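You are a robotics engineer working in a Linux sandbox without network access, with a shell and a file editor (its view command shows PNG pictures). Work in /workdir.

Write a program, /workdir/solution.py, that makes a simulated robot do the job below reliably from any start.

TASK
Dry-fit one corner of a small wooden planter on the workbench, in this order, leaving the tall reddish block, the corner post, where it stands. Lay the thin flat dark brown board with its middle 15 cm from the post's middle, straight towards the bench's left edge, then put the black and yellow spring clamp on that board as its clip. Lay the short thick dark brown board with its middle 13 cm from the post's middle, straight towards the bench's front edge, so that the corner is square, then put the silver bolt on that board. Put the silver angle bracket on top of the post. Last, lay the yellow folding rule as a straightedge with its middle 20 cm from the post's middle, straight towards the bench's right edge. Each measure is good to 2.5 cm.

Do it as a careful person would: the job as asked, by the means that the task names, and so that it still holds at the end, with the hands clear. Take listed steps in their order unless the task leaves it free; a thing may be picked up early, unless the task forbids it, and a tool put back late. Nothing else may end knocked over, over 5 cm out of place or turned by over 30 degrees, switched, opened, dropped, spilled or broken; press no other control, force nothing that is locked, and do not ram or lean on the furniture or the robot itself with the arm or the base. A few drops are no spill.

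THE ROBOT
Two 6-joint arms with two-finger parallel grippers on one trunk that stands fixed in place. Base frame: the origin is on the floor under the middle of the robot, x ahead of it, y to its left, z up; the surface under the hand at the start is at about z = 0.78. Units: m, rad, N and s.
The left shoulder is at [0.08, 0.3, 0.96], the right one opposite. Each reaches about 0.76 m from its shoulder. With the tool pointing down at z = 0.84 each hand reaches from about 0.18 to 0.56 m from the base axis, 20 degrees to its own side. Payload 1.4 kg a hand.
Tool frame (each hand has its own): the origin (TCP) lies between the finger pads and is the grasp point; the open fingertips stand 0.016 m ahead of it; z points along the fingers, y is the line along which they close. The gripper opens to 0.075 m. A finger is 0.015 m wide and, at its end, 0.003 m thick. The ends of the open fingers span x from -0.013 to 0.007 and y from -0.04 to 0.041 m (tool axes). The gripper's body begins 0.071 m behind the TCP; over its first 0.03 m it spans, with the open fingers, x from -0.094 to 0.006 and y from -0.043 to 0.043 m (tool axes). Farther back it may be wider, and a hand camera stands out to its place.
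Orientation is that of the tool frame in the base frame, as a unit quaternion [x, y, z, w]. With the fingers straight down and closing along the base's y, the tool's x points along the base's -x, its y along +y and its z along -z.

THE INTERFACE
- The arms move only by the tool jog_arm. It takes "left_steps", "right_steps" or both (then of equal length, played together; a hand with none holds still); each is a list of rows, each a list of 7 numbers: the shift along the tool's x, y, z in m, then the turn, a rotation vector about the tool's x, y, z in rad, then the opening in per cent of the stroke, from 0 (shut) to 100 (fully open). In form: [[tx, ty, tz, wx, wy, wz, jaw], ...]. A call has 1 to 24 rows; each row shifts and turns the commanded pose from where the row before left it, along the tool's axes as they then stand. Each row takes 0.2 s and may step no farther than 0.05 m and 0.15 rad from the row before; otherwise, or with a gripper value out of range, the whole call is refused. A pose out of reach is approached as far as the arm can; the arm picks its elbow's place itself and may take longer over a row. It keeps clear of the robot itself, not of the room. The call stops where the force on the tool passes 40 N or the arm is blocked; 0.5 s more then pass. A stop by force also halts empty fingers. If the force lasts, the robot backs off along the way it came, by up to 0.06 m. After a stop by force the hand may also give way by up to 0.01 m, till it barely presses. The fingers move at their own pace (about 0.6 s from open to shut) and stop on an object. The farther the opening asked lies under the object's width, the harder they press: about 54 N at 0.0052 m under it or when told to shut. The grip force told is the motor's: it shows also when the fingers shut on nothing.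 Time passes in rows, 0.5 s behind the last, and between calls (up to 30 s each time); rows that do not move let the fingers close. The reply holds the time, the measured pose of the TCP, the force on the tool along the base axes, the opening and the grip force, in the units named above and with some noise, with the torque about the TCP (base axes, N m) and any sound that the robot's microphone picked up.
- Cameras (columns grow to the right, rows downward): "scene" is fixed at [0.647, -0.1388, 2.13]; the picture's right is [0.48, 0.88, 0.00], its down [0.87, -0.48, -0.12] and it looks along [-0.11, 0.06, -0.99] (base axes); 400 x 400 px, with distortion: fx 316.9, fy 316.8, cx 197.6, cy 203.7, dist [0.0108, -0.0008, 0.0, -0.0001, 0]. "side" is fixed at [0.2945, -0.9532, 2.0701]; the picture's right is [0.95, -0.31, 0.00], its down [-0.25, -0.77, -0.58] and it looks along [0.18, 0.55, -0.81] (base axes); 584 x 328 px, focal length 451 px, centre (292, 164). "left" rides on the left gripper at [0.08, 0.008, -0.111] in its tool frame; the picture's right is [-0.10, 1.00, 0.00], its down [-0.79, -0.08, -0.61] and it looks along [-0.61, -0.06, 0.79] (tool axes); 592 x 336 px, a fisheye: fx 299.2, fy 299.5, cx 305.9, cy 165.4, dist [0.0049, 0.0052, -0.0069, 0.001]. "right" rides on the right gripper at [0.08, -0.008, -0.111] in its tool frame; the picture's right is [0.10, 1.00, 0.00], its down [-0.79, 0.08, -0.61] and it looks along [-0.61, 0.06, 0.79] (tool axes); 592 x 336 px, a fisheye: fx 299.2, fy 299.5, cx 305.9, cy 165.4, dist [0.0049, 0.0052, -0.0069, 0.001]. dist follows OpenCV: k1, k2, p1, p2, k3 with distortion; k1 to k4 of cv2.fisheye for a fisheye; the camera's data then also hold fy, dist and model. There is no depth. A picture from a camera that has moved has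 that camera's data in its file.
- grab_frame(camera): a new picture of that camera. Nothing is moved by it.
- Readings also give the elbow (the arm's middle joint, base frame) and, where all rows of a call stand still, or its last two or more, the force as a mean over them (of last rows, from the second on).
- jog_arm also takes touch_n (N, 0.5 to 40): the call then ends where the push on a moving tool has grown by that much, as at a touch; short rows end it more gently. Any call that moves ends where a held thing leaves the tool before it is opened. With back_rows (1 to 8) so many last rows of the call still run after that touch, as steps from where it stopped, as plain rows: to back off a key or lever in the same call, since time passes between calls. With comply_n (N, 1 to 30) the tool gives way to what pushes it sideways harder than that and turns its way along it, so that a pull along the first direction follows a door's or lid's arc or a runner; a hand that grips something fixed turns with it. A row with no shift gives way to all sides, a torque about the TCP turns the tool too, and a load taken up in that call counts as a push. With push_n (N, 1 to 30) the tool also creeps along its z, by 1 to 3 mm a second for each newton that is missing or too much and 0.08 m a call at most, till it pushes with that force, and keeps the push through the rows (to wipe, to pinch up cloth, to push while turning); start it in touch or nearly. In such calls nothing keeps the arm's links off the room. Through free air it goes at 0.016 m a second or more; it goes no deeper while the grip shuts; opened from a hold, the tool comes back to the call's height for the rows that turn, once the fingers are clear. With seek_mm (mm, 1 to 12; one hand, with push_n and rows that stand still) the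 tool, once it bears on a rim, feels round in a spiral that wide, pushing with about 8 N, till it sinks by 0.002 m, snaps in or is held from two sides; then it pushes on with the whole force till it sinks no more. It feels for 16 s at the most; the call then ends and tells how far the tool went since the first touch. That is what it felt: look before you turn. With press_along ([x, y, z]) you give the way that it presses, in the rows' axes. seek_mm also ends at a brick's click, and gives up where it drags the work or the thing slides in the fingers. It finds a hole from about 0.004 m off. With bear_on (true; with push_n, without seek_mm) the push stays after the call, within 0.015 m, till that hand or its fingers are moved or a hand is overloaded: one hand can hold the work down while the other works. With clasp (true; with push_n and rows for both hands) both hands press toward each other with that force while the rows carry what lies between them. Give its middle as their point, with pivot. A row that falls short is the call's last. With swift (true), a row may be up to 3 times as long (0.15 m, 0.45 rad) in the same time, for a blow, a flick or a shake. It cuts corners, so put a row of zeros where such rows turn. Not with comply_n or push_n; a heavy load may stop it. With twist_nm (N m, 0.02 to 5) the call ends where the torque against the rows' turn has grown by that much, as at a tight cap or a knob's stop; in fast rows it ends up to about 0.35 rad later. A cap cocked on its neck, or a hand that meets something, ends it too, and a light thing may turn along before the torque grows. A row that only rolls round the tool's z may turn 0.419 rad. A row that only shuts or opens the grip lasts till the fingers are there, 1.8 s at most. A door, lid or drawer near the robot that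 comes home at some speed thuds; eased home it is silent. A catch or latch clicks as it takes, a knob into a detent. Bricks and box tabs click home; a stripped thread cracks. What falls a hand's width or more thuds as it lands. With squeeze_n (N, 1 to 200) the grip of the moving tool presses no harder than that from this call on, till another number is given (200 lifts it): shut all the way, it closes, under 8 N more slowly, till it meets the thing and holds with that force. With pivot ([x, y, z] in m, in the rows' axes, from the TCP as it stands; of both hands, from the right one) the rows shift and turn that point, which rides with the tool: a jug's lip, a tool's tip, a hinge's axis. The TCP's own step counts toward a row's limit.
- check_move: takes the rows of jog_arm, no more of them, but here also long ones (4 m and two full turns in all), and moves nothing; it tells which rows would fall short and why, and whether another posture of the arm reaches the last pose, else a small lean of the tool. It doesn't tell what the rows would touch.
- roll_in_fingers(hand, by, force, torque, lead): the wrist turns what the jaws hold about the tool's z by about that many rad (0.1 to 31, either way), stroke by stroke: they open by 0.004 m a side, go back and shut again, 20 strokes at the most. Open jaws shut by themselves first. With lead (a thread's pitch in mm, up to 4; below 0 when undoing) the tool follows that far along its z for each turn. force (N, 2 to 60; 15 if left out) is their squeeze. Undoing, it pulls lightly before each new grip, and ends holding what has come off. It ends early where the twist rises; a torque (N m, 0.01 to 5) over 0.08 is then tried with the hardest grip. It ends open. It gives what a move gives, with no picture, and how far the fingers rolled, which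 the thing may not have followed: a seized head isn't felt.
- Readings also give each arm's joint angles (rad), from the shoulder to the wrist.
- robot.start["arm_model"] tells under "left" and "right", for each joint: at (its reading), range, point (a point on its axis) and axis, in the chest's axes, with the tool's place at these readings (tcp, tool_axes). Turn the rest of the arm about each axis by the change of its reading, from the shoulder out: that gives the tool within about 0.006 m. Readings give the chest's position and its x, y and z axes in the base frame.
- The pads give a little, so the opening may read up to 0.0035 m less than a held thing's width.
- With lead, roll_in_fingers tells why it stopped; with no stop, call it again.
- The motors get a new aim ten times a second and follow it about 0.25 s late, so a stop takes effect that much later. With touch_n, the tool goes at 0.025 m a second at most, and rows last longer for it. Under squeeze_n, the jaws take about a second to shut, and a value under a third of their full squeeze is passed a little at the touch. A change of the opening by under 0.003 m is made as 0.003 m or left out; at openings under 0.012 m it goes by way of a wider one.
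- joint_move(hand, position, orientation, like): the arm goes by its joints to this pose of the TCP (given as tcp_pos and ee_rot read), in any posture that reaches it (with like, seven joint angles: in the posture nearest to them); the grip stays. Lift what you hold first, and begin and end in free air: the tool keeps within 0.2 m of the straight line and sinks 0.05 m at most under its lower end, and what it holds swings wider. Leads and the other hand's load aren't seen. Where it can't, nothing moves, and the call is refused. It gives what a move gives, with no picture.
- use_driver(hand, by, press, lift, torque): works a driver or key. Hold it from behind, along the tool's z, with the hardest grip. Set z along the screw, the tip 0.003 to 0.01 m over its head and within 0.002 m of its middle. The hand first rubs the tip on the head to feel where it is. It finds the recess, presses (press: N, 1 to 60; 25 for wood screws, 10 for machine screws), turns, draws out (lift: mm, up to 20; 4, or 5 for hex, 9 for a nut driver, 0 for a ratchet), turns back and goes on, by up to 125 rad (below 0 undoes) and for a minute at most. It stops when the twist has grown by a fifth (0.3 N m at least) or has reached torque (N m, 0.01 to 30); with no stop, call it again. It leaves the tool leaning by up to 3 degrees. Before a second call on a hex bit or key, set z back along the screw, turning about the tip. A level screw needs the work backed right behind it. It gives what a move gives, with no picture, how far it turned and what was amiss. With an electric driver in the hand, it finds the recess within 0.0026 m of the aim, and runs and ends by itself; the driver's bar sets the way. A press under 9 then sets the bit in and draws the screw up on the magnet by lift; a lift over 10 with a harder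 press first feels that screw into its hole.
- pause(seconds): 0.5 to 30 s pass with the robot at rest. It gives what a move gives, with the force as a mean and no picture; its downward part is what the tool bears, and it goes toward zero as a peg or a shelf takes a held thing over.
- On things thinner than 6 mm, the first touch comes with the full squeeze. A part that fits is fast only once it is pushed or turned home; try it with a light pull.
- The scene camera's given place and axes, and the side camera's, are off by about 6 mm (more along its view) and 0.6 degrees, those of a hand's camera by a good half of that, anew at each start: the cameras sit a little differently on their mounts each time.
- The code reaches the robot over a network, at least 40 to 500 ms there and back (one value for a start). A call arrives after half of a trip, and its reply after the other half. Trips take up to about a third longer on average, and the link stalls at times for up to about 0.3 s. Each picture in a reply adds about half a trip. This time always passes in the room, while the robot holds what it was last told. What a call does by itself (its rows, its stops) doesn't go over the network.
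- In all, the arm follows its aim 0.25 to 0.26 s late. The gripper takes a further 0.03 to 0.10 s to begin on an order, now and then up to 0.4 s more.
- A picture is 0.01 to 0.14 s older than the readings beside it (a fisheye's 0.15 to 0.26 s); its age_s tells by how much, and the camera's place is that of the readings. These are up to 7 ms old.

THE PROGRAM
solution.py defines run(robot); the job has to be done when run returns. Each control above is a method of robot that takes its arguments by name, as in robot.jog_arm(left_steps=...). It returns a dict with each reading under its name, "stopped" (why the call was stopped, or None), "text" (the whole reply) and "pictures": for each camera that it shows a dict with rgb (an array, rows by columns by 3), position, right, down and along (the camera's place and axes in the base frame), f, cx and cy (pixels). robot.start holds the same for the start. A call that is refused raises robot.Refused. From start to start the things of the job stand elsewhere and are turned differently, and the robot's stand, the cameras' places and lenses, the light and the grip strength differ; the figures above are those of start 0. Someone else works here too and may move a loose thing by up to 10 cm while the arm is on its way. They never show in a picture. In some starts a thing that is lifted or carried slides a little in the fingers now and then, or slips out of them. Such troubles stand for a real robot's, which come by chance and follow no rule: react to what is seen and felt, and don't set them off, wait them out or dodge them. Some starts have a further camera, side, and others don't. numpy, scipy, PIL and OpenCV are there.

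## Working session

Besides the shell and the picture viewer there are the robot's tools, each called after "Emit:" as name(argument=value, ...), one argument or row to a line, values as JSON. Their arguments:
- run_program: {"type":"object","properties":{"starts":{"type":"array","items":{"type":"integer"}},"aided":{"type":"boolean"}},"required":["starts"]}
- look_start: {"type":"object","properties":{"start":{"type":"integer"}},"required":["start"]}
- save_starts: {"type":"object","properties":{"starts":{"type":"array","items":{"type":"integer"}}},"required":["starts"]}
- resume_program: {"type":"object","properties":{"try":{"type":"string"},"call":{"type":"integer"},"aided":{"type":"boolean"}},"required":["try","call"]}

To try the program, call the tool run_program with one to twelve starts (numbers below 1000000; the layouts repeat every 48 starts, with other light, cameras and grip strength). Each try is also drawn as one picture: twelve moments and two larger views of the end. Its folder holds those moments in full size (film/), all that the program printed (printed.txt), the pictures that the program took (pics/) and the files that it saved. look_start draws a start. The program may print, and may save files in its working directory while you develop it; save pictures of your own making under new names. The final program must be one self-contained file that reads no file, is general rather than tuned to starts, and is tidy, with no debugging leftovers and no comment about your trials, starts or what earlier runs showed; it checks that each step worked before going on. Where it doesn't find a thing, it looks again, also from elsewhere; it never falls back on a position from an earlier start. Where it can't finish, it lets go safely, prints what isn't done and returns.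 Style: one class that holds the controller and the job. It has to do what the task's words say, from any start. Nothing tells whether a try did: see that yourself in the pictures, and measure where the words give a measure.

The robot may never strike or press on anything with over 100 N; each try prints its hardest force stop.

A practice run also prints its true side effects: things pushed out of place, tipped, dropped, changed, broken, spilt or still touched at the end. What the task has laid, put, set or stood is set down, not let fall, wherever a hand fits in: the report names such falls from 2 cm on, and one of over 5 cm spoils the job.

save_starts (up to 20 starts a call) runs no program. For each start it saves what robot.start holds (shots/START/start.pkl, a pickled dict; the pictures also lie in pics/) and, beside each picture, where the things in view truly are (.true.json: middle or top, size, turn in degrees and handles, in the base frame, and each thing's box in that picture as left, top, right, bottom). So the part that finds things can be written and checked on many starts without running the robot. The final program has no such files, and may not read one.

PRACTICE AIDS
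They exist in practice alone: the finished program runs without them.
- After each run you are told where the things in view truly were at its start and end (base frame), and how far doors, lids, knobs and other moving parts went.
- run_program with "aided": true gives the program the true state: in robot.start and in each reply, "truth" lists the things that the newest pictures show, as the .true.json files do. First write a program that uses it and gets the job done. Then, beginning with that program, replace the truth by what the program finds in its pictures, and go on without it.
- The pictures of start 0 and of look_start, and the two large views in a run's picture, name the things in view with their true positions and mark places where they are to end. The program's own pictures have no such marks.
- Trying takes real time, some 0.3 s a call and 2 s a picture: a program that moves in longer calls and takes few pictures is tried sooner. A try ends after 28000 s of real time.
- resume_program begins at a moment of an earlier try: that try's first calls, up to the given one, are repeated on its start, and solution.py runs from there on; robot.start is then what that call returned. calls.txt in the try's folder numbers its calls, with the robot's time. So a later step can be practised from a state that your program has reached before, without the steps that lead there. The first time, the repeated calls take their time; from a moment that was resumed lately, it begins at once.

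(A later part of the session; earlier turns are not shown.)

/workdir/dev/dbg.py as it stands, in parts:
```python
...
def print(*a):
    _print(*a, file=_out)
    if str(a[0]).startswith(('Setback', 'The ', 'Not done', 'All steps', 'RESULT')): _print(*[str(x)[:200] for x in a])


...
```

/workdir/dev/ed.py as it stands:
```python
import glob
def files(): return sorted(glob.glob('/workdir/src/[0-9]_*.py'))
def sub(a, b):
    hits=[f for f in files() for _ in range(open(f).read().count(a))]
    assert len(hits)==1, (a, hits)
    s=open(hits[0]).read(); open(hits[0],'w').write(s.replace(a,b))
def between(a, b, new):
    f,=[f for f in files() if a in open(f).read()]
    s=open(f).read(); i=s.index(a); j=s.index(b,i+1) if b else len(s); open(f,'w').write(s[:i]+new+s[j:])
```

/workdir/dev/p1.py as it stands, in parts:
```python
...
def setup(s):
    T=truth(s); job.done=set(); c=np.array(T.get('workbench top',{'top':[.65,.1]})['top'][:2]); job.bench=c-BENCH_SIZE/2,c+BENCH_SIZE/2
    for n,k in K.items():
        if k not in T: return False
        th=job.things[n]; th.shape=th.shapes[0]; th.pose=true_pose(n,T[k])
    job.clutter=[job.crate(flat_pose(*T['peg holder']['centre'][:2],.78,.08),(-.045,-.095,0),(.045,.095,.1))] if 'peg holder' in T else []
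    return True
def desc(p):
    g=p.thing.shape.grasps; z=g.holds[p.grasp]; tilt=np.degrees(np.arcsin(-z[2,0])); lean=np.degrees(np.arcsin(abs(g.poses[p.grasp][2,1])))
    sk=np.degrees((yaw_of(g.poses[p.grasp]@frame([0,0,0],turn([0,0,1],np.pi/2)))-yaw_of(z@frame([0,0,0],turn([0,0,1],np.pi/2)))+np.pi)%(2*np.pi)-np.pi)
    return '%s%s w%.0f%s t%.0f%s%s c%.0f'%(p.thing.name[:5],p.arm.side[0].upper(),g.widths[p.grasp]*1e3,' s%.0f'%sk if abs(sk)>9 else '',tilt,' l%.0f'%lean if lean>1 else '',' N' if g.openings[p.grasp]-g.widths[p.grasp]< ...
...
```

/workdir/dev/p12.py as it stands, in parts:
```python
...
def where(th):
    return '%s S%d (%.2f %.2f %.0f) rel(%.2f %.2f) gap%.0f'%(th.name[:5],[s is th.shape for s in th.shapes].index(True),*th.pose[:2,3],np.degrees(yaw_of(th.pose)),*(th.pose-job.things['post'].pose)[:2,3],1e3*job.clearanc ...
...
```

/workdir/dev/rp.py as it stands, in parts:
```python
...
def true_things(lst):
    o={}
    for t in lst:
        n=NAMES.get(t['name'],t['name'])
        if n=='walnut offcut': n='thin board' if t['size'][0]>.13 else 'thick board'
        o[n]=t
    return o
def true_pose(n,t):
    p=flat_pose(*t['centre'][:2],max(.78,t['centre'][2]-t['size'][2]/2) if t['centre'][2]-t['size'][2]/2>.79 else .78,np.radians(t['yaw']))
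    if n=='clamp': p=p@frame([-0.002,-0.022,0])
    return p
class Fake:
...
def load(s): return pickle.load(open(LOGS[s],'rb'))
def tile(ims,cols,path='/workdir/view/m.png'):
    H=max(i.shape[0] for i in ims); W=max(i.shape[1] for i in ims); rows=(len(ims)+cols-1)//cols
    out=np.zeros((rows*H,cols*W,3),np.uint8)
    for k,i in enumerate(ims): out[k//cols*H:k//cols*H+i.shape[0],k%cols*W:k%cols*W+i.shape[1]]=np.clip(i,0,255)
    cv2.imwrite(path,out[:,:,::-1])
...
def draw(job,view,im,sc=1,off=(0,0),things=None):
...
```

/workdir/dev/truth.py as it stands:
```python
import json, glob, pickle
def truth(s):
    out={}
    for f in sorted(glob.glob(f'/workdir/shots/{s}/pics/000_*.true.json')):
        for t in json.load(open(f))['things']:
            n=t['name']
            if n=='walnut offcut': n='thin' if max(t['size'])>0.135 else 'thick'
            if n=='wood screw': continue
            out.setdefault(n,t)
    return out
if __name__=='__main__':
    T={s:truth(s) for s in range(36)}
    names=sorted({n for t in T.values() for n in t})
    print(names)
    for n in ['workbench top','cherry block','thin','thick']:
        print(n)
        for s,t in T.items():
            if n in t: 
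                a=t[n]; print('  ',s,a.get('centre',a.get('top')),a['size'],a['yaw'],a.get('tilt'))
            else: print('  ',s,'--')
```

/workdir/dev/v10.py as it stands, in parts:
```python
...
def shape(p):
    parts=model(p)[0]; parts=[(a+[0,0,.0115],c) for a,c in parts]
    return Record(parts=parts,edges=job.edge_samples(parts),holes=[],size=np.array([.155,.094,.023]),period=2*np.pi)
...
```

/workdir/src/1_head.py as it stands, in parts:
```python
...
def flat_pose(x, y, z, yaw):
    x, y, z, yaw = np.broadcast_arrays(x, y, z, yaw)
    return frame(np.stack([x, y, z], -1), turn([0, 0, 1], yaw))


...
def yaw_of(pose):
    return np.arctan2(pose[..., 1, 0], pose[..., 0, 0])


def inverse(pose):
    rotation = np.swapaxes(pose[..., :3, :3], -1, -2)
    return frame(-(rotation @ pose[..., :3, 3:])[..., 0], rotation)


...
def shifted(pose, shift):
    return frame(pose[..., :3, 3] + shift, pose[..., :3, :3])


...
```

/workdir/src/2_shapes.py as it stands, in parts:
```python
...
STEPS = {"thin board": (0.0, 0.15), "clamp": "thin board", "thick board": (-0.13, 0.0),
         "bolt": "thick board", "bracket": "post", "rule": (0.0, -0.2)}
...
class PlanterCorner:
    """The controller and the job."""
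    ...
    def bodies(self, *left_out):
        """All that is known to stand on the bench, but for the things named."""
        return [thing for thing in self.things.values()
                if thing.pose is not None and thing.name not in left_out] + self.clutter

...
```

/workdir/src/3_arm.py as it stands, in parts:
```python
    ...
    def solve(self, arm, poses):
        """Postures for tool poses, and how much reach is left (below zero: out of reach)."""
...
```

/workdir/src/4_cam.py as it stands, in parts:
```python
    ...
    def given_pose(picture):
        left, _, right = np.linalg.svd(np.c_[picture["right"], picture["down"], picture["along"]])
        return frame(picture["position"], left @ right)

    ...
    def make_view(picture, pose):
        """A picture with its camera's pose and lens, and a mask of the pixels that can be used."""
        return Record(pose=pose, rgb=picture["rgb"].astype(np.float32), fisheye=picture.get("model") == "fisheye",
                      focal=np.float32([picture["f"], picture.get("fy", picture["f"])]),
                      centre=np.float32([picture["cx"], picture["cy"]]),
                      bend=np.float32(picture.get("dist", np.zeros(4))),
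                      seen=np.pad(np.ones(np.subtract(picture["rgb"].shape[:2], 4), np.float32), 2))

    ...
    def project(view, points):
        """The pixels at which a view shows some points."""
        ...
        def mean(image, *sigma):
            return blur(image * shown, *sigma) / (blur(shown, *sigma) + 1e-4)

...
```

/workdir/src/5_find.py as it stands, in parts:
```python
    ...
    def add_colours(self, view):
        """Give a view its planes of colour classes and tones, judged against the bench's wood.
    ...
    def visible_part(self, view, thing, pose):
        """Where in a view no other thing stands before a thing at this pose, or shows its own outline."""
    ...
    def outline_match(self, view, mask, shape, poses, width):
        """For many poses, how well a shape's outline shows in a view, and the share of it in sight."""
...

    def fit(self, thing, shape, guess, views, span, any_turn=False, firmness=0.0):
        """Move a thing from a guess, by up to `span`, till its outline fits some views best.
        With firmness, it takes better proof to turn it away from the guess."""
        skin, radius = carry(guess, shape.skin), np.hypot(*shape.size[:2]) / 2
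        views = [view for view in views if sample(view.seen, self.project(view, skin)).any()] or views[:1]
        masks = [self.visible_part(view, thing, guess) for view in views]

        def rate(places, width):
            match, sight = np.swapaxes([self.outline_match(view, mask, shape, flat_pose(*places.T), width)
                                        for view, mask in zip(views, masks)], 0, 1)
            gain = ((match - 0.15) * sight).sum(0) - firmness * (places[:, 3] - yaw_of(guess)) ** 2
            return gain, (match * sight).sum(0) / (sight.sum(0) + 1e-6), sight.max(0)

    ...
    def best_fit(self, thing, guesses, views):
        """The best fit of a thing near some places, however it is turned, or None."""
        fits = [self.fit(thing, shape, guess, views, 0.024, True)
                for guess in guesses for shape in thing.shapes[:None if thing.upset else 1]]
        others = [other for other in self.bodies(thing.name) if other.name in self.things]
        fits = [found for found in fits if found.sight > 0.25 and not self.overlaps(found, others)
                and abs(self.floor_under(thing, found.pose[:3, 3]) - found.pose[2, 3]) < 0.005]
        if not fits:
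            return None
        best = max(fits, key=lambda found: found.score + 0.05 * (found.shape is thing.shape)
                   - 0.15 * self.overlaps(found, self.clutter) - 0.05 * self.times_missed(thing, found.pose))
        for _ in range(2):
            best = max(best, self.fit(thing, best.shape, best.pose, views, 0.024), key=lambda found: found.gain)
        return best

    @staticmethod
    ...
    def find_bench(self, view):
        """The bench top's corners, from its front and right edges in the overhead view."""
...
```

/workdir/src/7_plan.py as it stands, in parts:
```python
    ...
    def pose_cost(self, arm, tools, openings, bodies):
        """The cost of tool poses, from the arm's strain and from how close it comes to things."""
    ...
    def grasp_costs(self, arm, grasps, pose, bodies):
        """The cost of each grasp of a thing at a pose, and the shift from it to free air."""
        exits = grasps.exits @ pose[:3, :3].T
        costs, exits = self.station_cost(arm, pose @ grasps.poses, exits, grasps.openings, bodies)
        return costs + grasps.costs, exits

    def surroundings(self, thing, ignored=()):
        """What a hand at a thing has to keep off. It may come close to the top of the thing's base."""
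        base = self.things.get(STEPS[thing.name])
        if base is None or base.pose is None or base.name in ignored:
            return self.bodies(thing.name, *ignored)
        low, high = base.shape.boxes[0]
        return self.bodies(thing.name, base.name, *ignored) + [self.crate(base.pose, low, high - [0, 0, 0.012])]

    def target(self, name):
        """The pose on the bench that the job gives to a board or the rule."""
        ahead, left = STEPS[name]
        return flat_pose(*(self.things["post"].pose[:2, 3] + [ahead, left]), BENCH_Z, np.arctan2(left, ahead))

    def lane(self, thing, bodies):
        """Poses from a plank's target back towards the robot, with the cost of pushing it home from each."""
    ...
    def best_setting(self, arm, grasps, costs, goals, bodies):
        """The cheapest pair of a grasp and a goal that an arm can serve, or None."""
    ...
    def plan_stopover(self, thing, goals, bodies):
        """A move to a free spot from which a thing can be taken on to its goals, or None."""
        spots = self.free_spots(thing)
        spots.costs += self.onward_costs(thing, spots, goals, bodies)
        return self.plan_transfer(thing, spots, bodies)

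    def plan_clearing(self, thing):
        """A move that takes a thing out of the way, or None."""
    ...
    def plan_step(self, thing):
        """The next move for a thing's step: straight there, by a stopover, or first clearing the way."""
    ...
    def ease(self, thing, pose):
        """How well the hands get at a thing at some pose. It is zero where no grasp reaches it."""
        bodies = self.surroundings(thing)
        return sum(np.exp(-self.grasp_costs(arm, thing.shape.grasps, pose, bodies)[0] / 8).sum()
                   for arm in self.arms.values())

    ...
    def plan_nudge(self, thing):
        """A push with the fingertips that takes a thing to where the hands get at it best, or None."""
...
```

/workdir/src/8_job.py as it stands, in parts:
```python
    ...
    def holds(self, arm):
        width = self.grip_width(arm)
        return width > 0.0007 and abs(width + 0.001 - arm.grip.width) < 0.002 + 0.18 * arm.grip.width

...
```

```bash
cd /workdir; cat dev/rp.py | head -60; cat > dev/q2.py <<'E'
# extract overhead pictures in which a plank has just come near its target -> /tmp/laid.pkl
from rp import *
import glob, os
out=[]
for d in sorted(glob.glob('/workdir/runs/0[12]*_start*')):
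    if int(os.path.basename(d)[:3])<13 or not os.path.exists(d+'/log.pkl'): continue
    st,calls=pickle.load(open(d+'/log.pkl','rb')); last={}
    for c in range(1,len(calls)):
        if calls[c][0]==calls[c-1][0]=='grab_frame' and calls[c][1]==calls[c-1][1]=={'camera':'scene'}:
            r=calls[c][2]
            if 'truth' not in r: continue
            T=true_things(r['truth'])
            if len(T)<7: continue
            for n in ('thin board','thick board','rule'):
                off=np.array(T[n]['centre'][:2])-T['post']['centre'][:2]-STEPS[n]
                if np.linalg.norm(off)<.04 and (n not in last or np.linalg.norm(off-last[n])>.004):
                    last[n]=off; p=dict(r['pictures']['scene']); p['rgb']=((p['rgb'].astype(np.float32)+calls[c-1][2]['pictures']['scene']['rgb'])/2).astype(np.float16)
                    out.append((os.path.basename(d),c+1,n,p,T))
pickle.dump(out,open('/tmp/laid.pkl','wb')); print(len(out))
E
cd dev; OMP_NUM_THREADS=1 python q2.py; OMP_NUM_THREADS=1 python p1.py 36 37 38 39
```

```text
import glob, pickle, numpy as np, cv2, sys
sys.path.insert(0,'/workdir/dev')
src=''.join(open(f).read() for f in sorted(glob.glob('/workdir/src/[0-9]_*.py')))
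exec(compile(src,'prog','exec'))
LOGS={int(p.split('start')[1].split('/')[0]):p for p in sorted(glob.glob('/workdir/runs/00[67]_start*/log.pkl'))}
NAMES={'cherry block':'post','spring clamp':'clamp','angle bracket':'bracket','folding rule':'rule','bolt':'bolt'}
def true_things(lst):
    o={}
    for t in lst:
        n=NAMES.get(t['name'],t['name'])
        if n=='walnut offcut': n='thin board' if t['size'][0]>.13 else 'thick board'
        o[n]=t
    return o
def true_pose(n,t):
    p=flat_pose(*t['centre'][:2],max(.78,t['centre'][2]-t['size'][2]/2) if t['centre'][2]-t['size'][2]/2>.79 else .78,np.radians(t['yaw']))
    if n=='clamp': p=p@frame([-0.002,-0.022,0])
    return p
class Fake:
    Refused=RuntimeError
    def __init__(s,start): s.start=start; s.q=[]
    def pause(s,**k): return s.q.pop(0)
    grab_frame=pause
def load(s): return pickle.load(open(LOGS[s],'rb'))
def tile(ims,cols,path='/workdir/view/m.png'):
    H=max(i.shape[0] for i in ims); W=max(i.shape[1] for i in ims); rows=(len(ims)+cols-1)//cols
    out=np.zeros((rows*H,cols*W,3),np.uint8)
    for k,i in enumerate(ims): out[k//cols*H:k//cols*H+i.shape[0],k%cols*W:k%cols*W+i.shape[1]]=np.clip(i,0,255)
    cv2.imwrite(path,out[:,:,::-1])
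def label(im,t):
    im=np.ascontiguousarray(np.clip(im,0,255).astype(np.uint8)); cv2.putText(im,str(t),(3,14),0,0.5,(0,255,255),1); return im
def draw(job,view,im,sc=1,off=(0,0),things=None):
    for th in things or job.bodies():
        if th.pose is None: continue
        if hasattr(th.shape,'parts'):
            e=th.shape.edges; eye=carry(inverse(th.pose),[view.pose[:3,3]])[0]
            rim=(((eye-e.points)*e.first).sum(1)>0)!=(((eye-e.points)*e.second).sum(1)>0)
            for p in (job.project(view,carry(th.pose,e.points[rim]))+.5-off)*sc: 
                if np.abs(p).max()<5000: cv2.circle(im,(int(p[0]),int(p[1])),1,(0,255,0),-1)
        else:
            P=(job.project(view,carry(th.pose,block(*th.shape.boxes[0].T)))+.5-off)*sc
            cv2.polylines(im,[cv2.convexHull(np.int32(P))],True,(255,0,255),1)
def err(n,pose,t):
    tp=true_pose(n,t); d=pose[:3,3]-tp[:3,3]; per=np.pi if n not in('clamp','bracket','bolt') else 2*np.pi
    return d[0]*1e3,d[1]*1e3,np.degrees((yaw_of(pose)-yaw_of(tp)+per/2)%per-per/2)
def scene0(s):
    st,calls=load(s); job=PlanterCorner(Fake(st)); T=true_things(st['truth'])
    pics=[c[2]['pictures']['scene'] for c in calls if c[0]=='grab_frame' and c[1]['camera']=='scene']
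    v=job.make_view(pics[0],job.overhead); v.rgb=(v.rgb+pics[1]['rgb'])/2
    job.find_bench(v); job.add_colours(v); job.read_scene(v)
    return st,calls,job,T,v
def hand_views(st,calls,job,verbose=False):
    for side,arm in job.arms.items(): job.find_seat(arm,st['pictures'][side])
    out=[]; last=None
    for i,c in enumerate(calls):
        if c[0]=='grab_frame' and c[1]['camera']!='scene':
            arm=job.arms[c[1]['camera']]; play=PLAY[arm.side]
            job.calibration[play], job.doubt[play], job.doubt[:, play] = 0, 0, 0
            job.doubt[play, play] = np.diag(SPREAD[play] ** 2)
            job.robot.q=[calls[i-1][2],c[2]]
            v=job.look(arm); v.side=arm.side; v.truth=true_things(c[2].get('truth',[])); v.play=job.calibration[play].copy(); v.q=job.read_joints(arm); out.append(v)
165
36 post 0.52 -0.02: | thin L w60 t-6 c15 | clampL w57 t18 c3 | thickR w50 t12 c3 ASIDE | thickL w50 t24 c2 | boltR w58 t24 c4 | brackR w40 t42 N c4 | ruleR w17 t-6 c2 2s
37 post 0.52 -0.09: | clampL w16 t-6 c7 ASIDE | thin L w60 t-12 c3 | clampL w57 t18 c2 | thickR w50 t24 c4 ASIDE | thickL w50 t24 c2 | boltR w10 t24 c4 | brackR w3 t36 c4 | ruleR w17 t-0 c2 3s
38 post 0.74 0.12: | clampL w16 t12 c6 ASIDE | thin L w60 t-0 c8 push20 | clampL w57 t48 c4 | thickR w50 t24 c4 ASIDE | thickL w50 t36 c2 | boltL w58 t42 c7 | FAIL bracket | FAIL rule 3s
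39 post 0.49 -0.03: | thin L w60 t-12 c3 | clampL w57 t24 c2 | thickR w50 t24 c5 ASIDE | thickL w50 t30 c2 | boltR w10 t30 c4 | brackR w40 t54 c6 | ruleR w17 t6 c2 2s
```

```bash
cd /workdir; cd dev; python - <<'E'
from truth import truth
for k,t in truth(38).items(): print(k,{a:b for a,b in t.items() if a in('centre','top','size','yaw')})
import numpy as np
xs=[]
for s in range(40):
    T=truth(s)
    if 'cherry block' in T: xs.append((round(T['cherry block']['centre'][0],3),round(T['cherry block']['centre'][1],2),s, T.get('workbench top',{}).get('top'), T.get('angle bracket',{}).get('centre')))
for x in sorted(xs): print(x)
E
```

```text
thin {'centre': [0.421, 0.263, 0.79], 'size': [0.16, 0.06, 0.02], 'yaw': -90.0}
workbench top {'top': [0.71, 0.16, 0.78], 'size': [1.19, 0.69], 'yaw': -90.0}
spring clamp {'centre': [0.51, 0.183, 0.792], 'size': [0.152, 0.043, 0.023], 'yaw': -97.0}
thick {'centre': [0.451, 0.02, 0.8], 'size': [0.11, 0.05, 0.04], 'yaw': 0.0}
bolt {'centre': [0.556, -0.09, 0.789], 'size': [0.058, 0.02, 0.017], 'yaw': 22.0}
angle bracket {'centre': [0.736, -0.046, 0.81], 'size': [0.06, 0.04, 0.06], 'yaw': 156.0}
cherry block {'centre': [0.741, 0.125, 0.845], 'size': [0.1, 0.08, 0.13], 'yaw': -90.0}
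folding rule {'centre': [0.57, -0.279, 0.797], 'size': [0.235, 0.017, 0.034], 'yaw': -90.0}
left bench drawer {'centre': [0.575, 0.422, 0.645]}
right bench drawer {'centre': [0.575, -0.103, 0.645]}
peg holder {'centre': [0.744, 0.47, 0.826], 'size': [0.17, 0.07, 0.092], 'yaw': -85.0}
pencil {'centre': [0.801, -0.38, 0.784], 'size': [0.172, 0.008, 0.008], 'yaw': -90.0}
(0.455, 0.01, 17, [0.61, 0.16, 0.78], [0.539, -0.056, 0.81])
(0.494, -0.08, 30, [0.61, 0.11, 0.78], [0.515, -0.168, 0.81])
(0.494, -0.03, 39, [0.66, 0.16, 0.78], [0.672, -0.138, 0.81])
(0.503, -0.12, 28, [0.66, 0.06, 0.78], [0.534, -0.235, 0.81])
(0.506, -0.06, 29, [0.61, 0.11, 0.78], [0.537, -0.203, 0.81])
(0.513, 0.02, 26, [0.66, 0.11, 0.78], [0.658, -0.141, 0.81])
(0.516, -0.03, 20, [0.66, 0.16, 0.78], [0.538, -0.191, 0.81])
(0.518, -0.09, 37, [0.66, 0.11, 0.78], [0.659, -0.225, 0.81])
(0.521, -0.02, 36, [0.66, 0.11, 0.78], [0.543, -0.136, 0.81])
(0.533, -0.07, 2, [0.66, 0.16, 0.78], [0.526, -0.181, 0.81])
(0.533, 0.06, 22, [0.61, 0.11, 0.78], [0.471, -0.143, 0.81])
(0.534, -0.11, 11, [0.61, 0.06, 0.78], [0.495, -0.243, 0.81])
(0.538, 0.0, 23, [0.66, 0.16, 0.78], [0.55, -0.155, 0.81])
(0.541, -0.1, 10, [0.61, 0.06, 0.78], [0.507, -0.224, 0.81])
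(0.541, -0.1, 27, [0.71, 0.11, 0.78], [0.652, -0.115, 0.81])
(0.55, -0.03, 31, [0.66, 0.11, 0.78], [0.663, -0.225, 0.81])
(0.55, -0.01, 13, [0.66, 0.11, 0.78], [0.567, -0.193, 0.81])
(0.55, 0.06, 15, [0.66, 0.11, 0.78], [0.554, -0.087, 0.81])
(0.554, -0.03, 19, [0.61, 0.11, 0.78], [0.636, -0.203, 0.81])
(0.563, 0.03, 24, [0.66, 0.16, 0.78], [0.553, -0.173, 0.81])
(0.572, -0.04, 6, [0.71, 0.11, 0.78], [0.693, -0.229, 0.81])
(0.573, -0.01, 3, [0.66, 0.11, 0.78], [0.658, -0.177, 0.81])
(0.575, -0.01, 5, [0.66, 0.06, 0.78], [0.603, -0.115, 0.81])
(0.576, 0.06, 9, [0.71, 0.06, 0.78], [0.715, -0.096, 0.81])
(0.585, -0.13, 18, [0.66, 0.11, 0.78], [0.686, -0.155, 0.81])
(0.592, -0.04, 34, [0.66, 0.11, 0.78], [0.633, -0.272, 0.81])
(0.597, 0.05, 21, [0.66, 0.11, 0.78], [0.594, -0.101, 0.81])
(0.598, 0.05, 4, [0.71, 0.16, 0.78], [0.565, -0.076, 0.81])
(0.613, 0.03, 32, [0.71, 0.16, 0.78], [0.612, -0.205, 0.81])
(0.614, -0.1, 7, [0.66, 0.06, 0.78], [0.521, -0.24, 0.81])
(0.619, 0.12, 25, [0.66, 0.11, 0.78], [0.573, -0.066, 0.81])
(0.63, 0.01, 35, [0.66, 0.11, 0.78], [0.551, -0.132, 0.81])
(0.64, 0.05, 12, [0.71, 0.11, 0.78], [0.546, -0.192, 0.81])
(0.643, 0.02, 0, [0.66, 0.11, 0.78], [0.62, -0.084, 0.81])
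(0.649, 0.08, 1, None, [0.534, -0.026, 0.81])
(0.658, -0.1, 14, [0.71, 0.06, 0.78], [0.673, -0.313, 0.81])
(0.66, 0.04, 16, [0.61, 0.06, 0.78], [0.577, -0.087, 0.81])
(0.677, 0.1, 33, [0.71, 0.11, 0.78], [0.57, -0.023, 0.81])
(0.709, 0.01, 8, [0.71, 0.11, 0.78], [0.743, -0.242, 0.81])
(0.741, 0.12, 38, [0.71, 0.16, 0.78], [0.736, -0.046, 0.81])
```

View /workdir/shots/38/pics/000_scene.png

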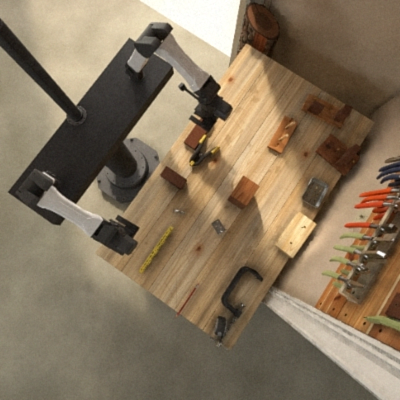

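```bash
cd /workdir/dev; cat > q3.py <<'E'
from p1 import *
setup(38)
for n in ('thin board','thick board'): job.things[n].pose=job.target(n); job.done.add(n)
job.things['clamp'].pose=flat_pose(.741,.275,.80,0); job.things['bolt'].pose=flat_pose(.611,.125,.82,0); job.done|={'clamp','bolt'}
th=job.things['bracket']; bodies=job.surroundings(th); g=th.shape.grasps
goals=job.goals(th,bodies)
def tl(i): return np.degrees(np.arcsin(-g.holds[i][2,0]))
for arm in job.arms.values():
    c,_=job.grasp_costs(arm,g,th.pose,bodies); ok=np.flatnonzero(np.isfinite(c))
    print(arm.side,'picks',len(ok),'of',len(c), sorted({(round(g.widths[i]*1e3),round(tl(i))) for i in ok}), c.min())
    tools=goals.poses[:,None]@g.holds[::3]
    r=job.solve(arm,tools)[1]; r[~np.isfinite(goals.costs)]=-1
    print(' best reach by tilt',{t:round(r[:,[i//3 for i in range(0,len(c),3) if round(tl(i))==t]].max()*1e3) for t in sorted({round(tl(i)) for i in range(0,len(c),3)})})
    p=job.best_setting(arm,g,g.costs,goals,bodies); 
    if p: p.thing=th; print(' free pick',desc(p),p.goal.round(2))
print(job.plan_stopover(th,goals,bodies), job.plan_clearing(th) is not None)
th.pose=flat_pose(.741,.125,.91,0); job.done.add('bracket')
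th=job.things['rule']; lane=job.lane(th,job.bodies('rule')); print(lane.lying.round(1),lane.pushing.round(1), job.solve(lane.arm,lane.tools[:4])[1])
p=job.plan_step(th); print(p and desc(p), p and p.goal[:3,3])
E
OMP_NUM_THREADS=1 python q3.py
```

```text
left picks 0 of 5276 [] inf
 best reach by tilt {-24: -15, -18: -22, -12: -36, -6: -43, 0: -58, 6: -79, 12: -83, 18: -56, 24: -31, 30: -6, 36: 19, 42: 43, 48: 66, 54: 86, 60: 81}
 free pick brackL w40 t54 c5 [[ 0.98  0.17  0.    0.73]
 [-0.17  0.98  0.    0.12]
 [ 0.    0.    1.    0.91]
 [ 0.    0.    0.    1.  ]]
right picks 0 of 5276 [] inf
 best reach by tilt {-24: -69, -18: -84, -12: -103, -6: -126, 0: -152, 6: -178, 12: -185, 18: -158, 24: -133, 30: -107, 36: -82, 42: -58, 48: -36, 54: -16, 60: -20}
None False
[0.2 0.2 0.2 0.2 0.2 0.2 0.2 0.2 0.1 0.1 0.1 0.1 0.1 0.1 0.1 0.1 0.1 0.1
 0.1 0.1 0.1 0.1 0.1 0.1 0.1 0.1] [inf inf inf inf inf inf inf inf inf inf inf inf inf inf inf inf inf inf
 inf inf inf inf inf inf inf inf] [-0.01915697 -0.00997723 -0.00082588  0.00829563]
None None
```

```bash
cd /workdir/dev; cat > q4.py <<'E'
from p1 import *
setup(38)
for n in ('thin board','thick board'): job.things[n].pose=job.target(n); job.done.add(n)
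job.things['clamp'].pose=flat_pose(.741,.275,.80,0); job.things['bolt'].pose=flat_pose(.611,.125,.82,0); job.done|={'clamp','bolt'}
th=job.things['bracket']; bodies=job.surroundings(th); g=th.shape.grasps
for arm in job.arms.values():
    q,r=job.solve(arm,th.pose@g.poses)
    for i in np.argsort(-r)[:8]:
        p=Record(thing=th,arm=arm,grasp=i,cost=g.costs[i]); print(desc(p),'reach %.0f'%(r[i]*1e3),q[i].round(2),(th.pose@g.poses[i])[:3,3].round(3),job.pose_cost(arm,(th.pose@g.poses[i])[None],g.openings[i:i+1],bodies))
print(arm.limits)
p=job.plan_nudge(th); print(p and (p.arm.side,p.cost,p.travel,p.goal[:2,3],np.degrees(yaw_of(p.goal)),job.ease(th,p.goal)))
for yaw in range(0,360,20): print(yaw, round(job.ease(th,flat_pose(.736,-.046,.78,np.radians(yaw))),3),end=' | ')
E
OMP_NUM_THREADS=1 python q4.py
```

```text
brackL w3 s46 t54 l19 c16 reach -67 [ 0.39  1.53  0.24  0.39  1.06 -0.71] [ 0.757 -0.049  0.826] [inf]
brackL w3 s56 t54 l15 c16 reach -69 [ 0.42  1.52  0.24  0.42  1.21 -0.55] [ 0.756 -0.05   0.826] [inf]
brackL w3 s59 t60 l4 c14 reach -72 [ 0.39  1.53  0.24  0.39  1.12 -0.37] [ 0.756 -0.05   0.826] [inf]
brackL w3 s66 t54 l10 c16 reach -72 [ 0.44  1.51  0.24  0.44  1.33 -0.38] [ 0.755 -0.051  0.826] [inf]
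brackL w3 s44 t48 l22 c15 reach -74 [ 0.41  1.51  0.24  0.48  1.13 -0.79] [ 0.757 -0.05   0.826] [inf]
brackL w3 s-56 t54 l15 c16 reach -75 [0.54 1.51 0.24 0.45 2.04 0.62] [ 0.753 -0.058  0.826] [inf]
brackL w40 t54 N c5 reach -76 [0.48 1.51 0.24 0.45 1.62 0.04] [ 0.754 -0.054  0.821] [inf]
brackL w40 t54 c3 reach -76 [0.48 1.51 0.24 0.45 1.62 0.04] [ 0.754 -0.054  0.821] [inf]
brackR w3 s-29 t54 l19 c13 reach -6 [ 0.33  1.54  0.24  0.3   1.47 -0.45] [ 0.754 -0.062  0.826] [inf]
brackR w3 s-29 t54 l19 c15 reach -6 [ 0.33  1.54  0.24  0.3   1.47 -0.45] [ 0.754 -0.062  0.826] [inf]
brackR w3 s-42 t60 l4 c12 reach -10 [ 0.33  1.53  0.24  0.32  1.53 -0.11] [ 0.753 -0.061  0.826] [inf]
brackR w3 s-44 t60 l4 c14 reach -11 [0.31 1.53 0.24 0.32 1.47 0.03] [ 0.753 -0.061  0.826] [inf]
brackR w3 s-52 t60 c12 reach -12 [0.35 1.52 0.24 0.33 1.66 0.05] [ 0.753 -0.06   0.826] [inf]
brackR w3 s-46 t54 l19 c16 reach -14 [ 0.4   1.54  0.24  0.31  1.79 -0.27] [ 0.753 -0.06   0.826] [inf]
brackR w3 s-12 t54 l19 c16 reach -15 [ 0.27  1.53  0.24  0.36  1.15 -0.64] [ 0.756 -0.064  0.826] [inf]
brackR w3 s-12 t54 l19 c17 reach -15 [ 0.27  1.53  0.24  0.36  1.15 -0.64] [ 0.756 -0.064  0.826] [inf]
[[-2.58309  3.01942]
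 [-1.53589  2.05949]
 [ 0.03491  3.05433]
 [-1.53589  1.53589]
 [ 0.03491  3.10669]
 [-2.05949  2.05949]]
('right', np.float64(37.98730736768328), array([-0.07424621,  0.07424621,  0.        ]), array([0.70118906, 0.01771567]), np.float64(119.22043131936047), np.float64(4.529993915320605))
0 4.728 | 20 4.958 | 40 5.689 | 60 7.275 | 80 5.996 | 100 3.547 | 120 0.657 | 140 0.0 | 160 0.0 | 180 0.0 | 200 0.0 | 220 0.0 | 240 0.0 | 260 0.0 | 280 0.418 | 300 4.124 | 320 6.372 | 340 7.05 | 
```

```bash
cd /workdir/dev; cat > q5.py <<'E'
from rp import *
cases=pickle.load(open('/tmp/laid.pkl','rb')); job=PlanterCorner(Fake(pickle.load(open('/workdir/shots/0/start.pkl','rb')))); rng=np.random.default_rng(0)
MARGIN=int(sys.argv[1])
ob=job.blot
def vp(view, thing, pose):
    job.blot=lambda m,v,p,margin,whole=True: ob(m,v,p,margin or MARGIN,whole)
    r=PlanterCorner.visible_part(job,view,thing,pose); job.blot=ob; return r
job.visible_part=vp
res=[]
for run,c,n,pic,T in cases:
    v=job.make_view(pic,job.given_pose(pic)); job.find_bench(v); job.add_colours(v)
    for k,th in job.things.items(): th.pose=true_pose(k,T[k]); th.shape=th.shapes[0]
    post=job.things['post']; f=job.fit(post,post.shape,post.pose,[v],.03); f=job.fit(post,post.shape,f.pose,[v],.009); d=(f.pose-post.pose)[:3,3]
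    for th in job.things.values(): th.pose=shifted(th.pose,d)
    th=job.things[n]; p=th.pose; row=[]
    for off in (rng.normal(0,.004,2),p[:2,0]*.02,-p[:2,0]*.02):
        th.pose=shifted(p,[*off,0]); g=job.best_fit(th,[th.pose],[v]); l=job.fit(th,th.shape,th.pose,[v],.009)
        row.append([[*((inverse(p)@f.pose)[:2,3]*1e3),f.score,f.gain,f.sight] if f else [99,99,0,0,0] for f in (g,l)])
    res.append((run,c,n,np.array(row)))
pickle.dump(res,open(f'/tmp/laid_res{MARGIN}.pkl','wb'))
E
(OMP_NUM_THREADS=1 timeout 560 python q5.py 0 &  OMP_NUM_THREADS=1 timeout 560 python q5.py 1; wait); ls /tmp/laid_res*
```

```text
/tmp/laid_res0.pkl
/tmp/laid_res1.pkl
```

```bash
cd /workdir/dev; cat > q6.py <<'E'
import pickle,numpy as np
for m in (0,1):
    res=pickle.load(open(f'/tmp/laid_res{m}.pkl','rb')); A=np.array([r[3] for r in res]); names=np.array([r[2] for r in res])
    for label,pick in (('global',lambda a:a[...,0,:]),('local>g-.03',lambda a:np.where((a[...,1,2]>a[...,0,2]-.03)[...,None],a[...,1,:],a[...,0,:])),('local>g',lambda a:np.where((a[...,1,2]>a[...,0,2])[...,None],a[...,1,:],a[...,0,:]))):
        P=pick(A); e=np.hypot(P[...,0],P[...,1])
        print(m,label.ljust(12),' | '.join('%s '%n[:5]+' '.join('%.1f/%.0f/%d'%(np.sqrt((e[names==n,k]**2).mean()),e[names==n,k].max(),(e[names==n,k]>7).sum()) for k in range(3)) for n in ('thin board','thick board','rule')))
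    e=np.hypot(A[...,0,0],A[...,0,1])
    for r,x in zip(res,e):
        if x.max()>7: print('   ',r[:3],r[3][:,0,[0,1]].round(0).tolist(),r[3][:,:,2].round(2).tolist(),r[3][0,1,:2].round(0))
E
python q6.py
```

```text
0 global       thin  19.1/140/4 19.1/140/4 19.1/140/4 | thick 2.4/6/0 2.5/6/0 2.6/8/1 | rule 5.3/32/2 8.6/48/3 4.1/19/2
0 local>g-.03  thin  3.7/8/2 5.1/9/6 4.7/20/4 | thick 2.5/6/0 2.7/6/0 3.0/8/1 | rule 5.3/32/2 7.3/33/6 6.4/20/7
0 local>g      thin  3.7/8/2 4.2/8/5 4.5/20/4 | thick 2.4/6/0 2.5/6/0 2.8/8/1 | rule 5.3/32/2 6.1/33/5 4.3/19/3
    ('013_start27', 53, 'thin board') [[-8.0, 0.0], [-8.0, 0.0], [-8.0, 0.0]] [[0.68, 0.68], [0.68, 0.58], [0.68, 0.68]] [-8.  1.]
    ('013_start31', 248, 'rule') [[1.0, -0.0], [48.0, -1.0], [1.0, -0.0]] [[0.65, 0.65], [0.56, 0.62], [0.65, 0.66]] [ 1. -0.]
    ('015_start30', 46, 'thin board') [[99.0, 99.0], [99.0, 99.0], [99.0, 99.0]] [[0.0, 0.6], [0.0, 0.61], [0.0, 0.54]] [-3. -4.]
    ('015_start30', 116, 'thick board') [[-3.0, -3.0], [-3.0, -3.0], [-7.0, -3.0]] [[0.7, 0.7], [0.7, 0.62], [0.65, 0.65]] [-3. -3.]
    ('018_start56', 238, 'rule') [[9.0, -3.0], [9.0, -2.0], [8.0, -3.0]] [[0.65, 0.65], [0.65, 0.65], [0.65, 0.6]] [ 9. -3.]
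    ('019_start102', 75, 'thin board') [[3.0, -6.0], [3.0, -7.0], [3.0, -6.0]] [[0.74, 0.74], [0.74, 0.73], [0.74, 0.62]] [ 3. -7.]
    ('019_start102', 188, 'rule') [[31.0, 6.0], [33.0, 6.0], [-18.0, 7.0]] [[0.68, 0.59], [0.69, 0.69], [0.58, 0.57]] [-11.   7.]
    ('026_start38', 94, 'thin board') [[-20.0, 4.0], [-20.0, 4.0], [-20.0, 4.0]] [[0.6, 0.65], [0.6, 0.65], [0.6, 0.6]] [3. 4.]
1 global       thin  19.1/140/6 19.1/140/6 19.1/140/6 | thick 2.8/7/0 2.9/7/0 2.9/7/0 | rule 7.8/36/5 10.9/55/5 6.9/36/4
1 local>g-.03  thin  4.0/10/4 5.4/10/8 4.9/19/6 | thick 2.9/7/0 3.3/7/0 3.3/7/0 | rule 4.7/23/3 9.2/34/8 7.7/29/10
1 local>g      thin  4.1/10/5 4.5/10/6 4.7/19/6 | thick 2.8/7/0 2.9/7/0 3.1/7/0 | rule 4.7/23/3 8.4/34/7 6.5/29/6
    ('013_start31', 79, 'thin board') [[7.0, 2.0], [7.0, 3.0], [7.0, 3.0]] [[0.69, 0.69], [0.69, 0.69], [0.69, 0.52]] [6. 2.]
    ('013_start31', 248, 'rule') [[-3.0, -0.0], [55.0, -1.0], [-3.0, -0.0]] [[0.65, 0.65], [0.55, 0.56], [0.65, 0.67]] [-3.  0.]
    ('013_start31', 269, 'rule') [[-36.0, 0.0], [3.0, -1.0], [-36.0, -0.0]] [[0.59, 0.67], [0.67, 0.68], [0.59, 0.6]] [ 2. -1.]
    ('013_start31', 290, 'rule') [[-1.0, -0.0], [46.0, -1.0], [-2.0, -0.0]] [[0.64, 0.64], [0.56, 0.58], [0.64, 0.65]] [-1. -0.]
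    ('014_start30', 78, 'thin board') [[9.0, 2.0], [9.0, 2.0], [9.0, 3.0]] [[0.66, 0.66], [0.66, 0.66], [0.66, 0.47]] [9. 2.]
    ('015_start2', 190, 'rule') [[-1.0, 23.0], [-1.0, 23.0], [-1.0, 23.0]] [[0.7, 0.39], [0.7, 0.4], [0.7, 0.37]] [ 6. 14.]
    ('015_start30', 46, 'thin board') [[99.0, 99.0], [99.0, 99.0], [99.0, 99.0]] [[0.0, 0.63], [0.0, 0.63], [0.0, 0.55]] [ 7. -4.]
    ('018_start56', 238, 'rule') [[10.0, -1.0], [10.0, -1.0], [10.0, -1.0]] [[0.66, 0.66], [0.66, 0.66], [0.66, 0.6]] [10. -1.]
    ('019_start102', 75, 'thin board') [[4.0, -6.0], [4.0, -7.0], [5.0, -6.0]] [[0.74, 0.74], [0.74, 0.74], [0.74, 0.59]] [ 4. -7.]
    ('019_start102', 188, 'rule') [[9.0, 3.0], [8.0, 3.0], [9.0, 3.0]] [[0.69, 0.69], [0.69, 0.69], [0.69, 0.62]] [8. 3.]
    ('019_start110', 84, 'thin board') [[10.0, 3.0], [10.0, 3.0], [9.0, 3.0]] [[0.73, 0.66], [0.73, 0.73], [0.73, 0.53]] [2. 3.]
    ('023_start66', 288, 'rule') [[-27.0, -3.0], [-4.0, -3.0], [-4.0, -3.0]] [[0.59, 0.63], [0.63, 0.64], [0.63, 0.59]] [-3. -3.]
    ('026_start38', 94, 'thin board') [[-19.0, 4.0], [-19.0, 4.0], [-19.0, 4.0]] [[0.6, 0.65], [0.6, 0.65], [0.6, 0.6]] [3. 4.]
```

```bash
cd /workdir/dev; cat > q7.py <<'E'
from rp import *
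cases=pickle.load(open('/tmp/laid.pkl','rb')); job=PlanterCorner(Fake(pickle.load(open('/workdir/shots/0/start.pkl','rb'))))
want=[('013_start31',248),('019_start102',188),('023_start66',288),('015_start30',46),('018_start56',238),('015_start2',190)]
ims=[]
for run,c,n,pic,T in cases:
    if (run,c) not in want or (n!='rule' and run!='015_start30'): continue
    v=job.make_view(pic,job.given_pose(pic)); job.find_bench(v); job.add_colours(v)
    for k,th in job.things.items(): th.pose=true_pose(k,T[k]); th.shape=th.shapes[0]
    post=job.things['post']; f=job.fit(post,post.shape,post.pose,[v],.03); f=job.fit(post,post.shape,f.pose,[v],.009); d=(f.pose-post.pose)[:3,3]
    for th in job.things.values(): th.pose=shifted(th.pose,d)
    th=job.things[n]; p=th.pose; m=job.visible_part(v,th,p); l=job.fit(th,th.shape,p,[v],.009).pose
    S=np.arange(-40,51,10)
    sc,si=job.outline_match(v,m,th.shape,shifted(l,np.outer(S/1e3,l[:3,0])),.002)
    print(run,c,n,d.round(3),'yaw',T[n]['yaw']); print('  ',sc.round(2),si.round(2))
    cc=job.project(v,p[:3,3][None])[0].astype(int); k=5; x0,y0=cc-[45,45]
    im=cv2.resize(v.rgb[y0:y0+90,x0:x0+90].clip(0,255).astype(np.uint8),None,fx=k,fy=k,interpolation=cv2.INTER_CUBIC)
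    draw(job,v,im,k,(x0,y0),[th,post]); ims.append(label(im,run))
tile(ims,3)
E
OMP_NUM_THREADS=1 python q7.py
```

```text
013_start31 248 rule [0.016 0.013 0.   ] yaw -91.0
   [0.62 0.63 0.64 0.66 0.64 0.6  0.58 0.57 0.56 0.55] [0.62 0.66 0.69 0.73 0.77 0.81 0.84 0.89 0.93 0.96]
015_start2 190 rule [-0.009 -0.004  0.   ] yaw 90.0
   [0.58 0.59 0.61 0.65 0.7  0.67 0.65 0.64 0.63 0.62] [1.   1.   1.   1.   1.   0.96 0.93 0.89 0.85 0.81]
015_start30 46 thin board [-0.    -0.003  0.   ] yaw -88.0
   [0.4  0.39 0.4  0.45 0.6  0.59 0.52 0.5  0.48 0.45] [1.   1.   1.   1.   0.95 0.86 0.82 0.77 0.72 0.69]
018_start56 238 rule [ 0.014 -0.     0.   ] yaw 89.0
   [0.53 0.55 0.58 0.62 0.65 0.62 0.61 0.6  0.59 0.58] [1.   1.   1.   1.   1.   0.98 0.94 0.9  0.87 0.82]
019_start102 188 rule [ 0.005 -0.031  0.   ] yaw 91.0
   [0.48 0.5  0.52 0.57 0.59 0.6  0.62 0.65 0.68 0.69] [1.   1.   1.   0.96 0.93 0.89 0.85 0.81 0.77 0.74]
023_start66 288 rule [ 0.005 -0.011  0.   ] yaw 90.0
   [0.5  0.54 0.57 0.61 0.64 0.65 0.63 0.63 0.62 0.62] [1.   1.   1.   0.96 0.92 0.88 0.84 0.8  0.77 0.72]
```

View /workdir/view/m.png

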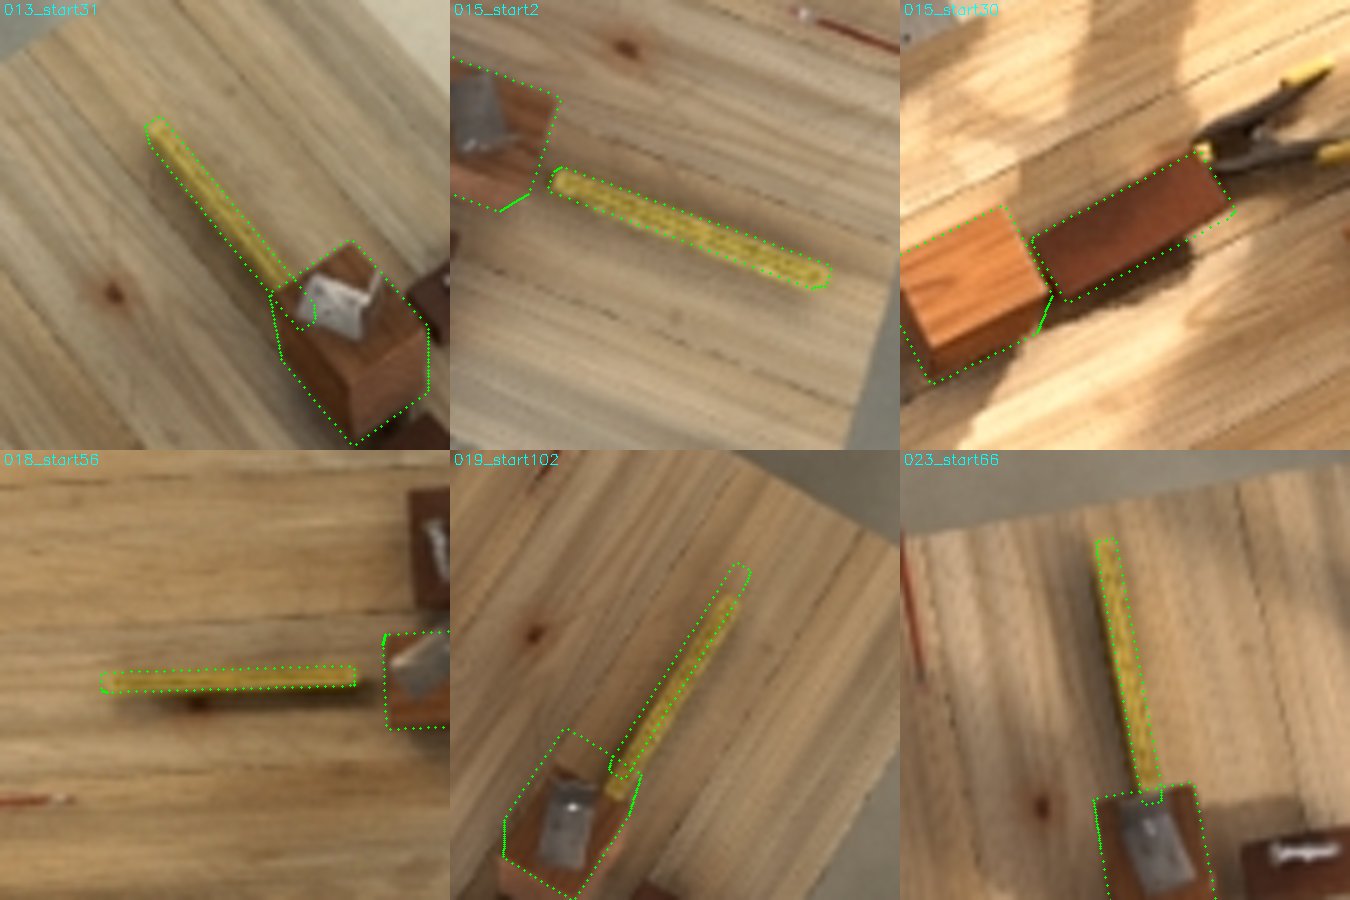

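```bash
cd /workdir; cp -r src bak2; cat > /tmp/edit.py <<'E'
from ed import *
sub('''    def fit(self, thing, shape, guess, views, span, any_turn=False, firmness=0.0):
        """Move a thing from a guess, by up to `span`, till its outline fits some views best.
        With firmness, it takes better proof to turn it away from the guess."""''',
'''    def fit(self, thing, shape, guess, views, span, any_turn=False, firmness=0.0, par=0.15):
        """Move a thing from a guess, by up to `span`, till its outline fits some views best. What is out of
        sight counts as matching at par. With firmness, it takes better proof to turn it away from the guess."""''')
sub('gain = ((match - 0.15) * sight).sum(0)','gain = ((match - par) * sight).sum(0)')
sub('''        for _ in range(2):
            best = max(best, self.fit(thing, best.shape, best.pose, views, 0.024), key=lambda found: found.gain)
        return best
''','''        par = max(0.65 * best.score, 0.15)
        best = self.fit(thing, best.shape, best.pose, views, 0.0, par=par)
        for _ in range(2):
            refit = self.fit(thing, best.shape, best.pose, views, 0.024, par=par)
            best = max(best, refit, key=lambda found: found.gain)
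        return best
''')
E
PYTHONPATH=dev python /tmp/edit.py; cd dev; python - <<'E'
s=open('q5.py').read()
s=s.replace("f=job.fit(post,post.shape,post.pose,[v],.03); f=job.fit(post,post.shape,f.pose,[v],.009);","tb=job.things['thick board']; d0=(job.fit(tb,tb.shape,tb.pose,[v],.03).pose-tb.pose)[:3,3]; f=job.fit(post,post.shape,shifted(post.pose,d0),[v],.009);")
s=s.replace("MARGIN=int(sys.argv[1])","MARGIN=0; PART=int(sys.argv[1]); cases=cases[PART::2]").replace("laid_res{MARGIN}","laid_res{PART}").replace("l=job.fit(th,th.shape,th.pose,[v],.009)","l=job.fit(th,th.shape,th.pose,[v],.009,par=.4)")
open('q5.py','w').write(s)
s=open('q6.py').read().replace("for m in (0,1):","for m in (0,):").replace("res=pickle.load(open(f'/tmp/laid_res{m}.pkl','rb'));","res=[r for k in (0,1) for r in pickle.load(open(f'/tmp/laid_res{k}.pkl','rb')) if r[:2]!=('015_start30',46)];")
open('q6.py','w').write(s)
E
(OMP_NUM_THREADS=1 timeout 560 python q5.py 0 &  OMP_NUM_THREADS=1 timeout 560 python q5.py 1; wait); python q6.py
```

```text
0 global       thin  3.9/9/3 3.9/9/3 3.9/10/3 | thick 2.4/5/0 2.4/5/0 2.4/5/0 | rule 4.0/9/5 3.8/9/4 4.0/9/5
0 local>g-.03  thin  3.9/9/2 5.1/9/6 4.1/10/3 | thick 2.4/5/0 2.6/6/0 2.7/6/0 | rule 3.9/9/6 6.4/15/9 5.9/9/8
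0 local>g      thin  3.9/9/2 4.0/9/3 3.9/10/3 | thick 2.4/5/0 2.4/5/0 2.5/6/0 | rule 4.0/9/6 4.1/10/5 4.0/9/5
    ('013_start31', 269, 'rule') [[8.0, -0.0], [8.0, -0.0], [8.0, -0.0]] [[0.68, 0.68], [0.68, 0.68], [0.68, 0.64]] [ 8. -0.]
    ('019_start102', 75, 'thin board') [[3.0, -6.0], [3.0, -7.0], [3.0, -6.0]] [[0.74, 0.74], [0.74, 0.73], [0.74, 0.62]] [ 3. -6.]
    ('019_start102', 188, 'rule') [[7.0, 2.0], [7.0, 2.0], [7.0, 2.0]] [[0.7, 0.7], [0.7, 0.7], [0.7, 0.67]] [7. 2.]
    ('013_start27', 53, 'thin board') [[-8.0, 0.0], [-8.0, 0.0], [-8.0, 0.0]] [[0.68, 0.68], [0.68, 0.58], [0.68, 0.68]] [-8.  0.]
    ('013_start31', 248, 'rule') [[-9.0, -0.0], [6.0, 0.0], [-9.0, -0.0]] [[0.67, 0.67], [0.63, 0.63], [0.67, 0.67]] [-9.  0.]
    ('013_start31', 290, 'rule') [[-9.0, -1.0], [-9.0, -1.0], [-9.0, -1.0]] [[0.66, 0.66], [0.66, 0.63], [0.66, 0.66]] [-9. -1.]
    ('018_start56', 238, 'rule') [[8.0, -2.0], [8.0, -2.0], [8.0, -2.0]] [[0.65, 0.65], [0.65, 0.65], [0.65, 0.6]] [ 8. -2.]
    ('019_start110', 84, 'thin board') [[9.0, 3.0], [9.0, 3.0], [10.0, 3.0]] [[0.73, 0.73], [0.73, 0.73], [0.73, 0.55]] [9. 3.]
```

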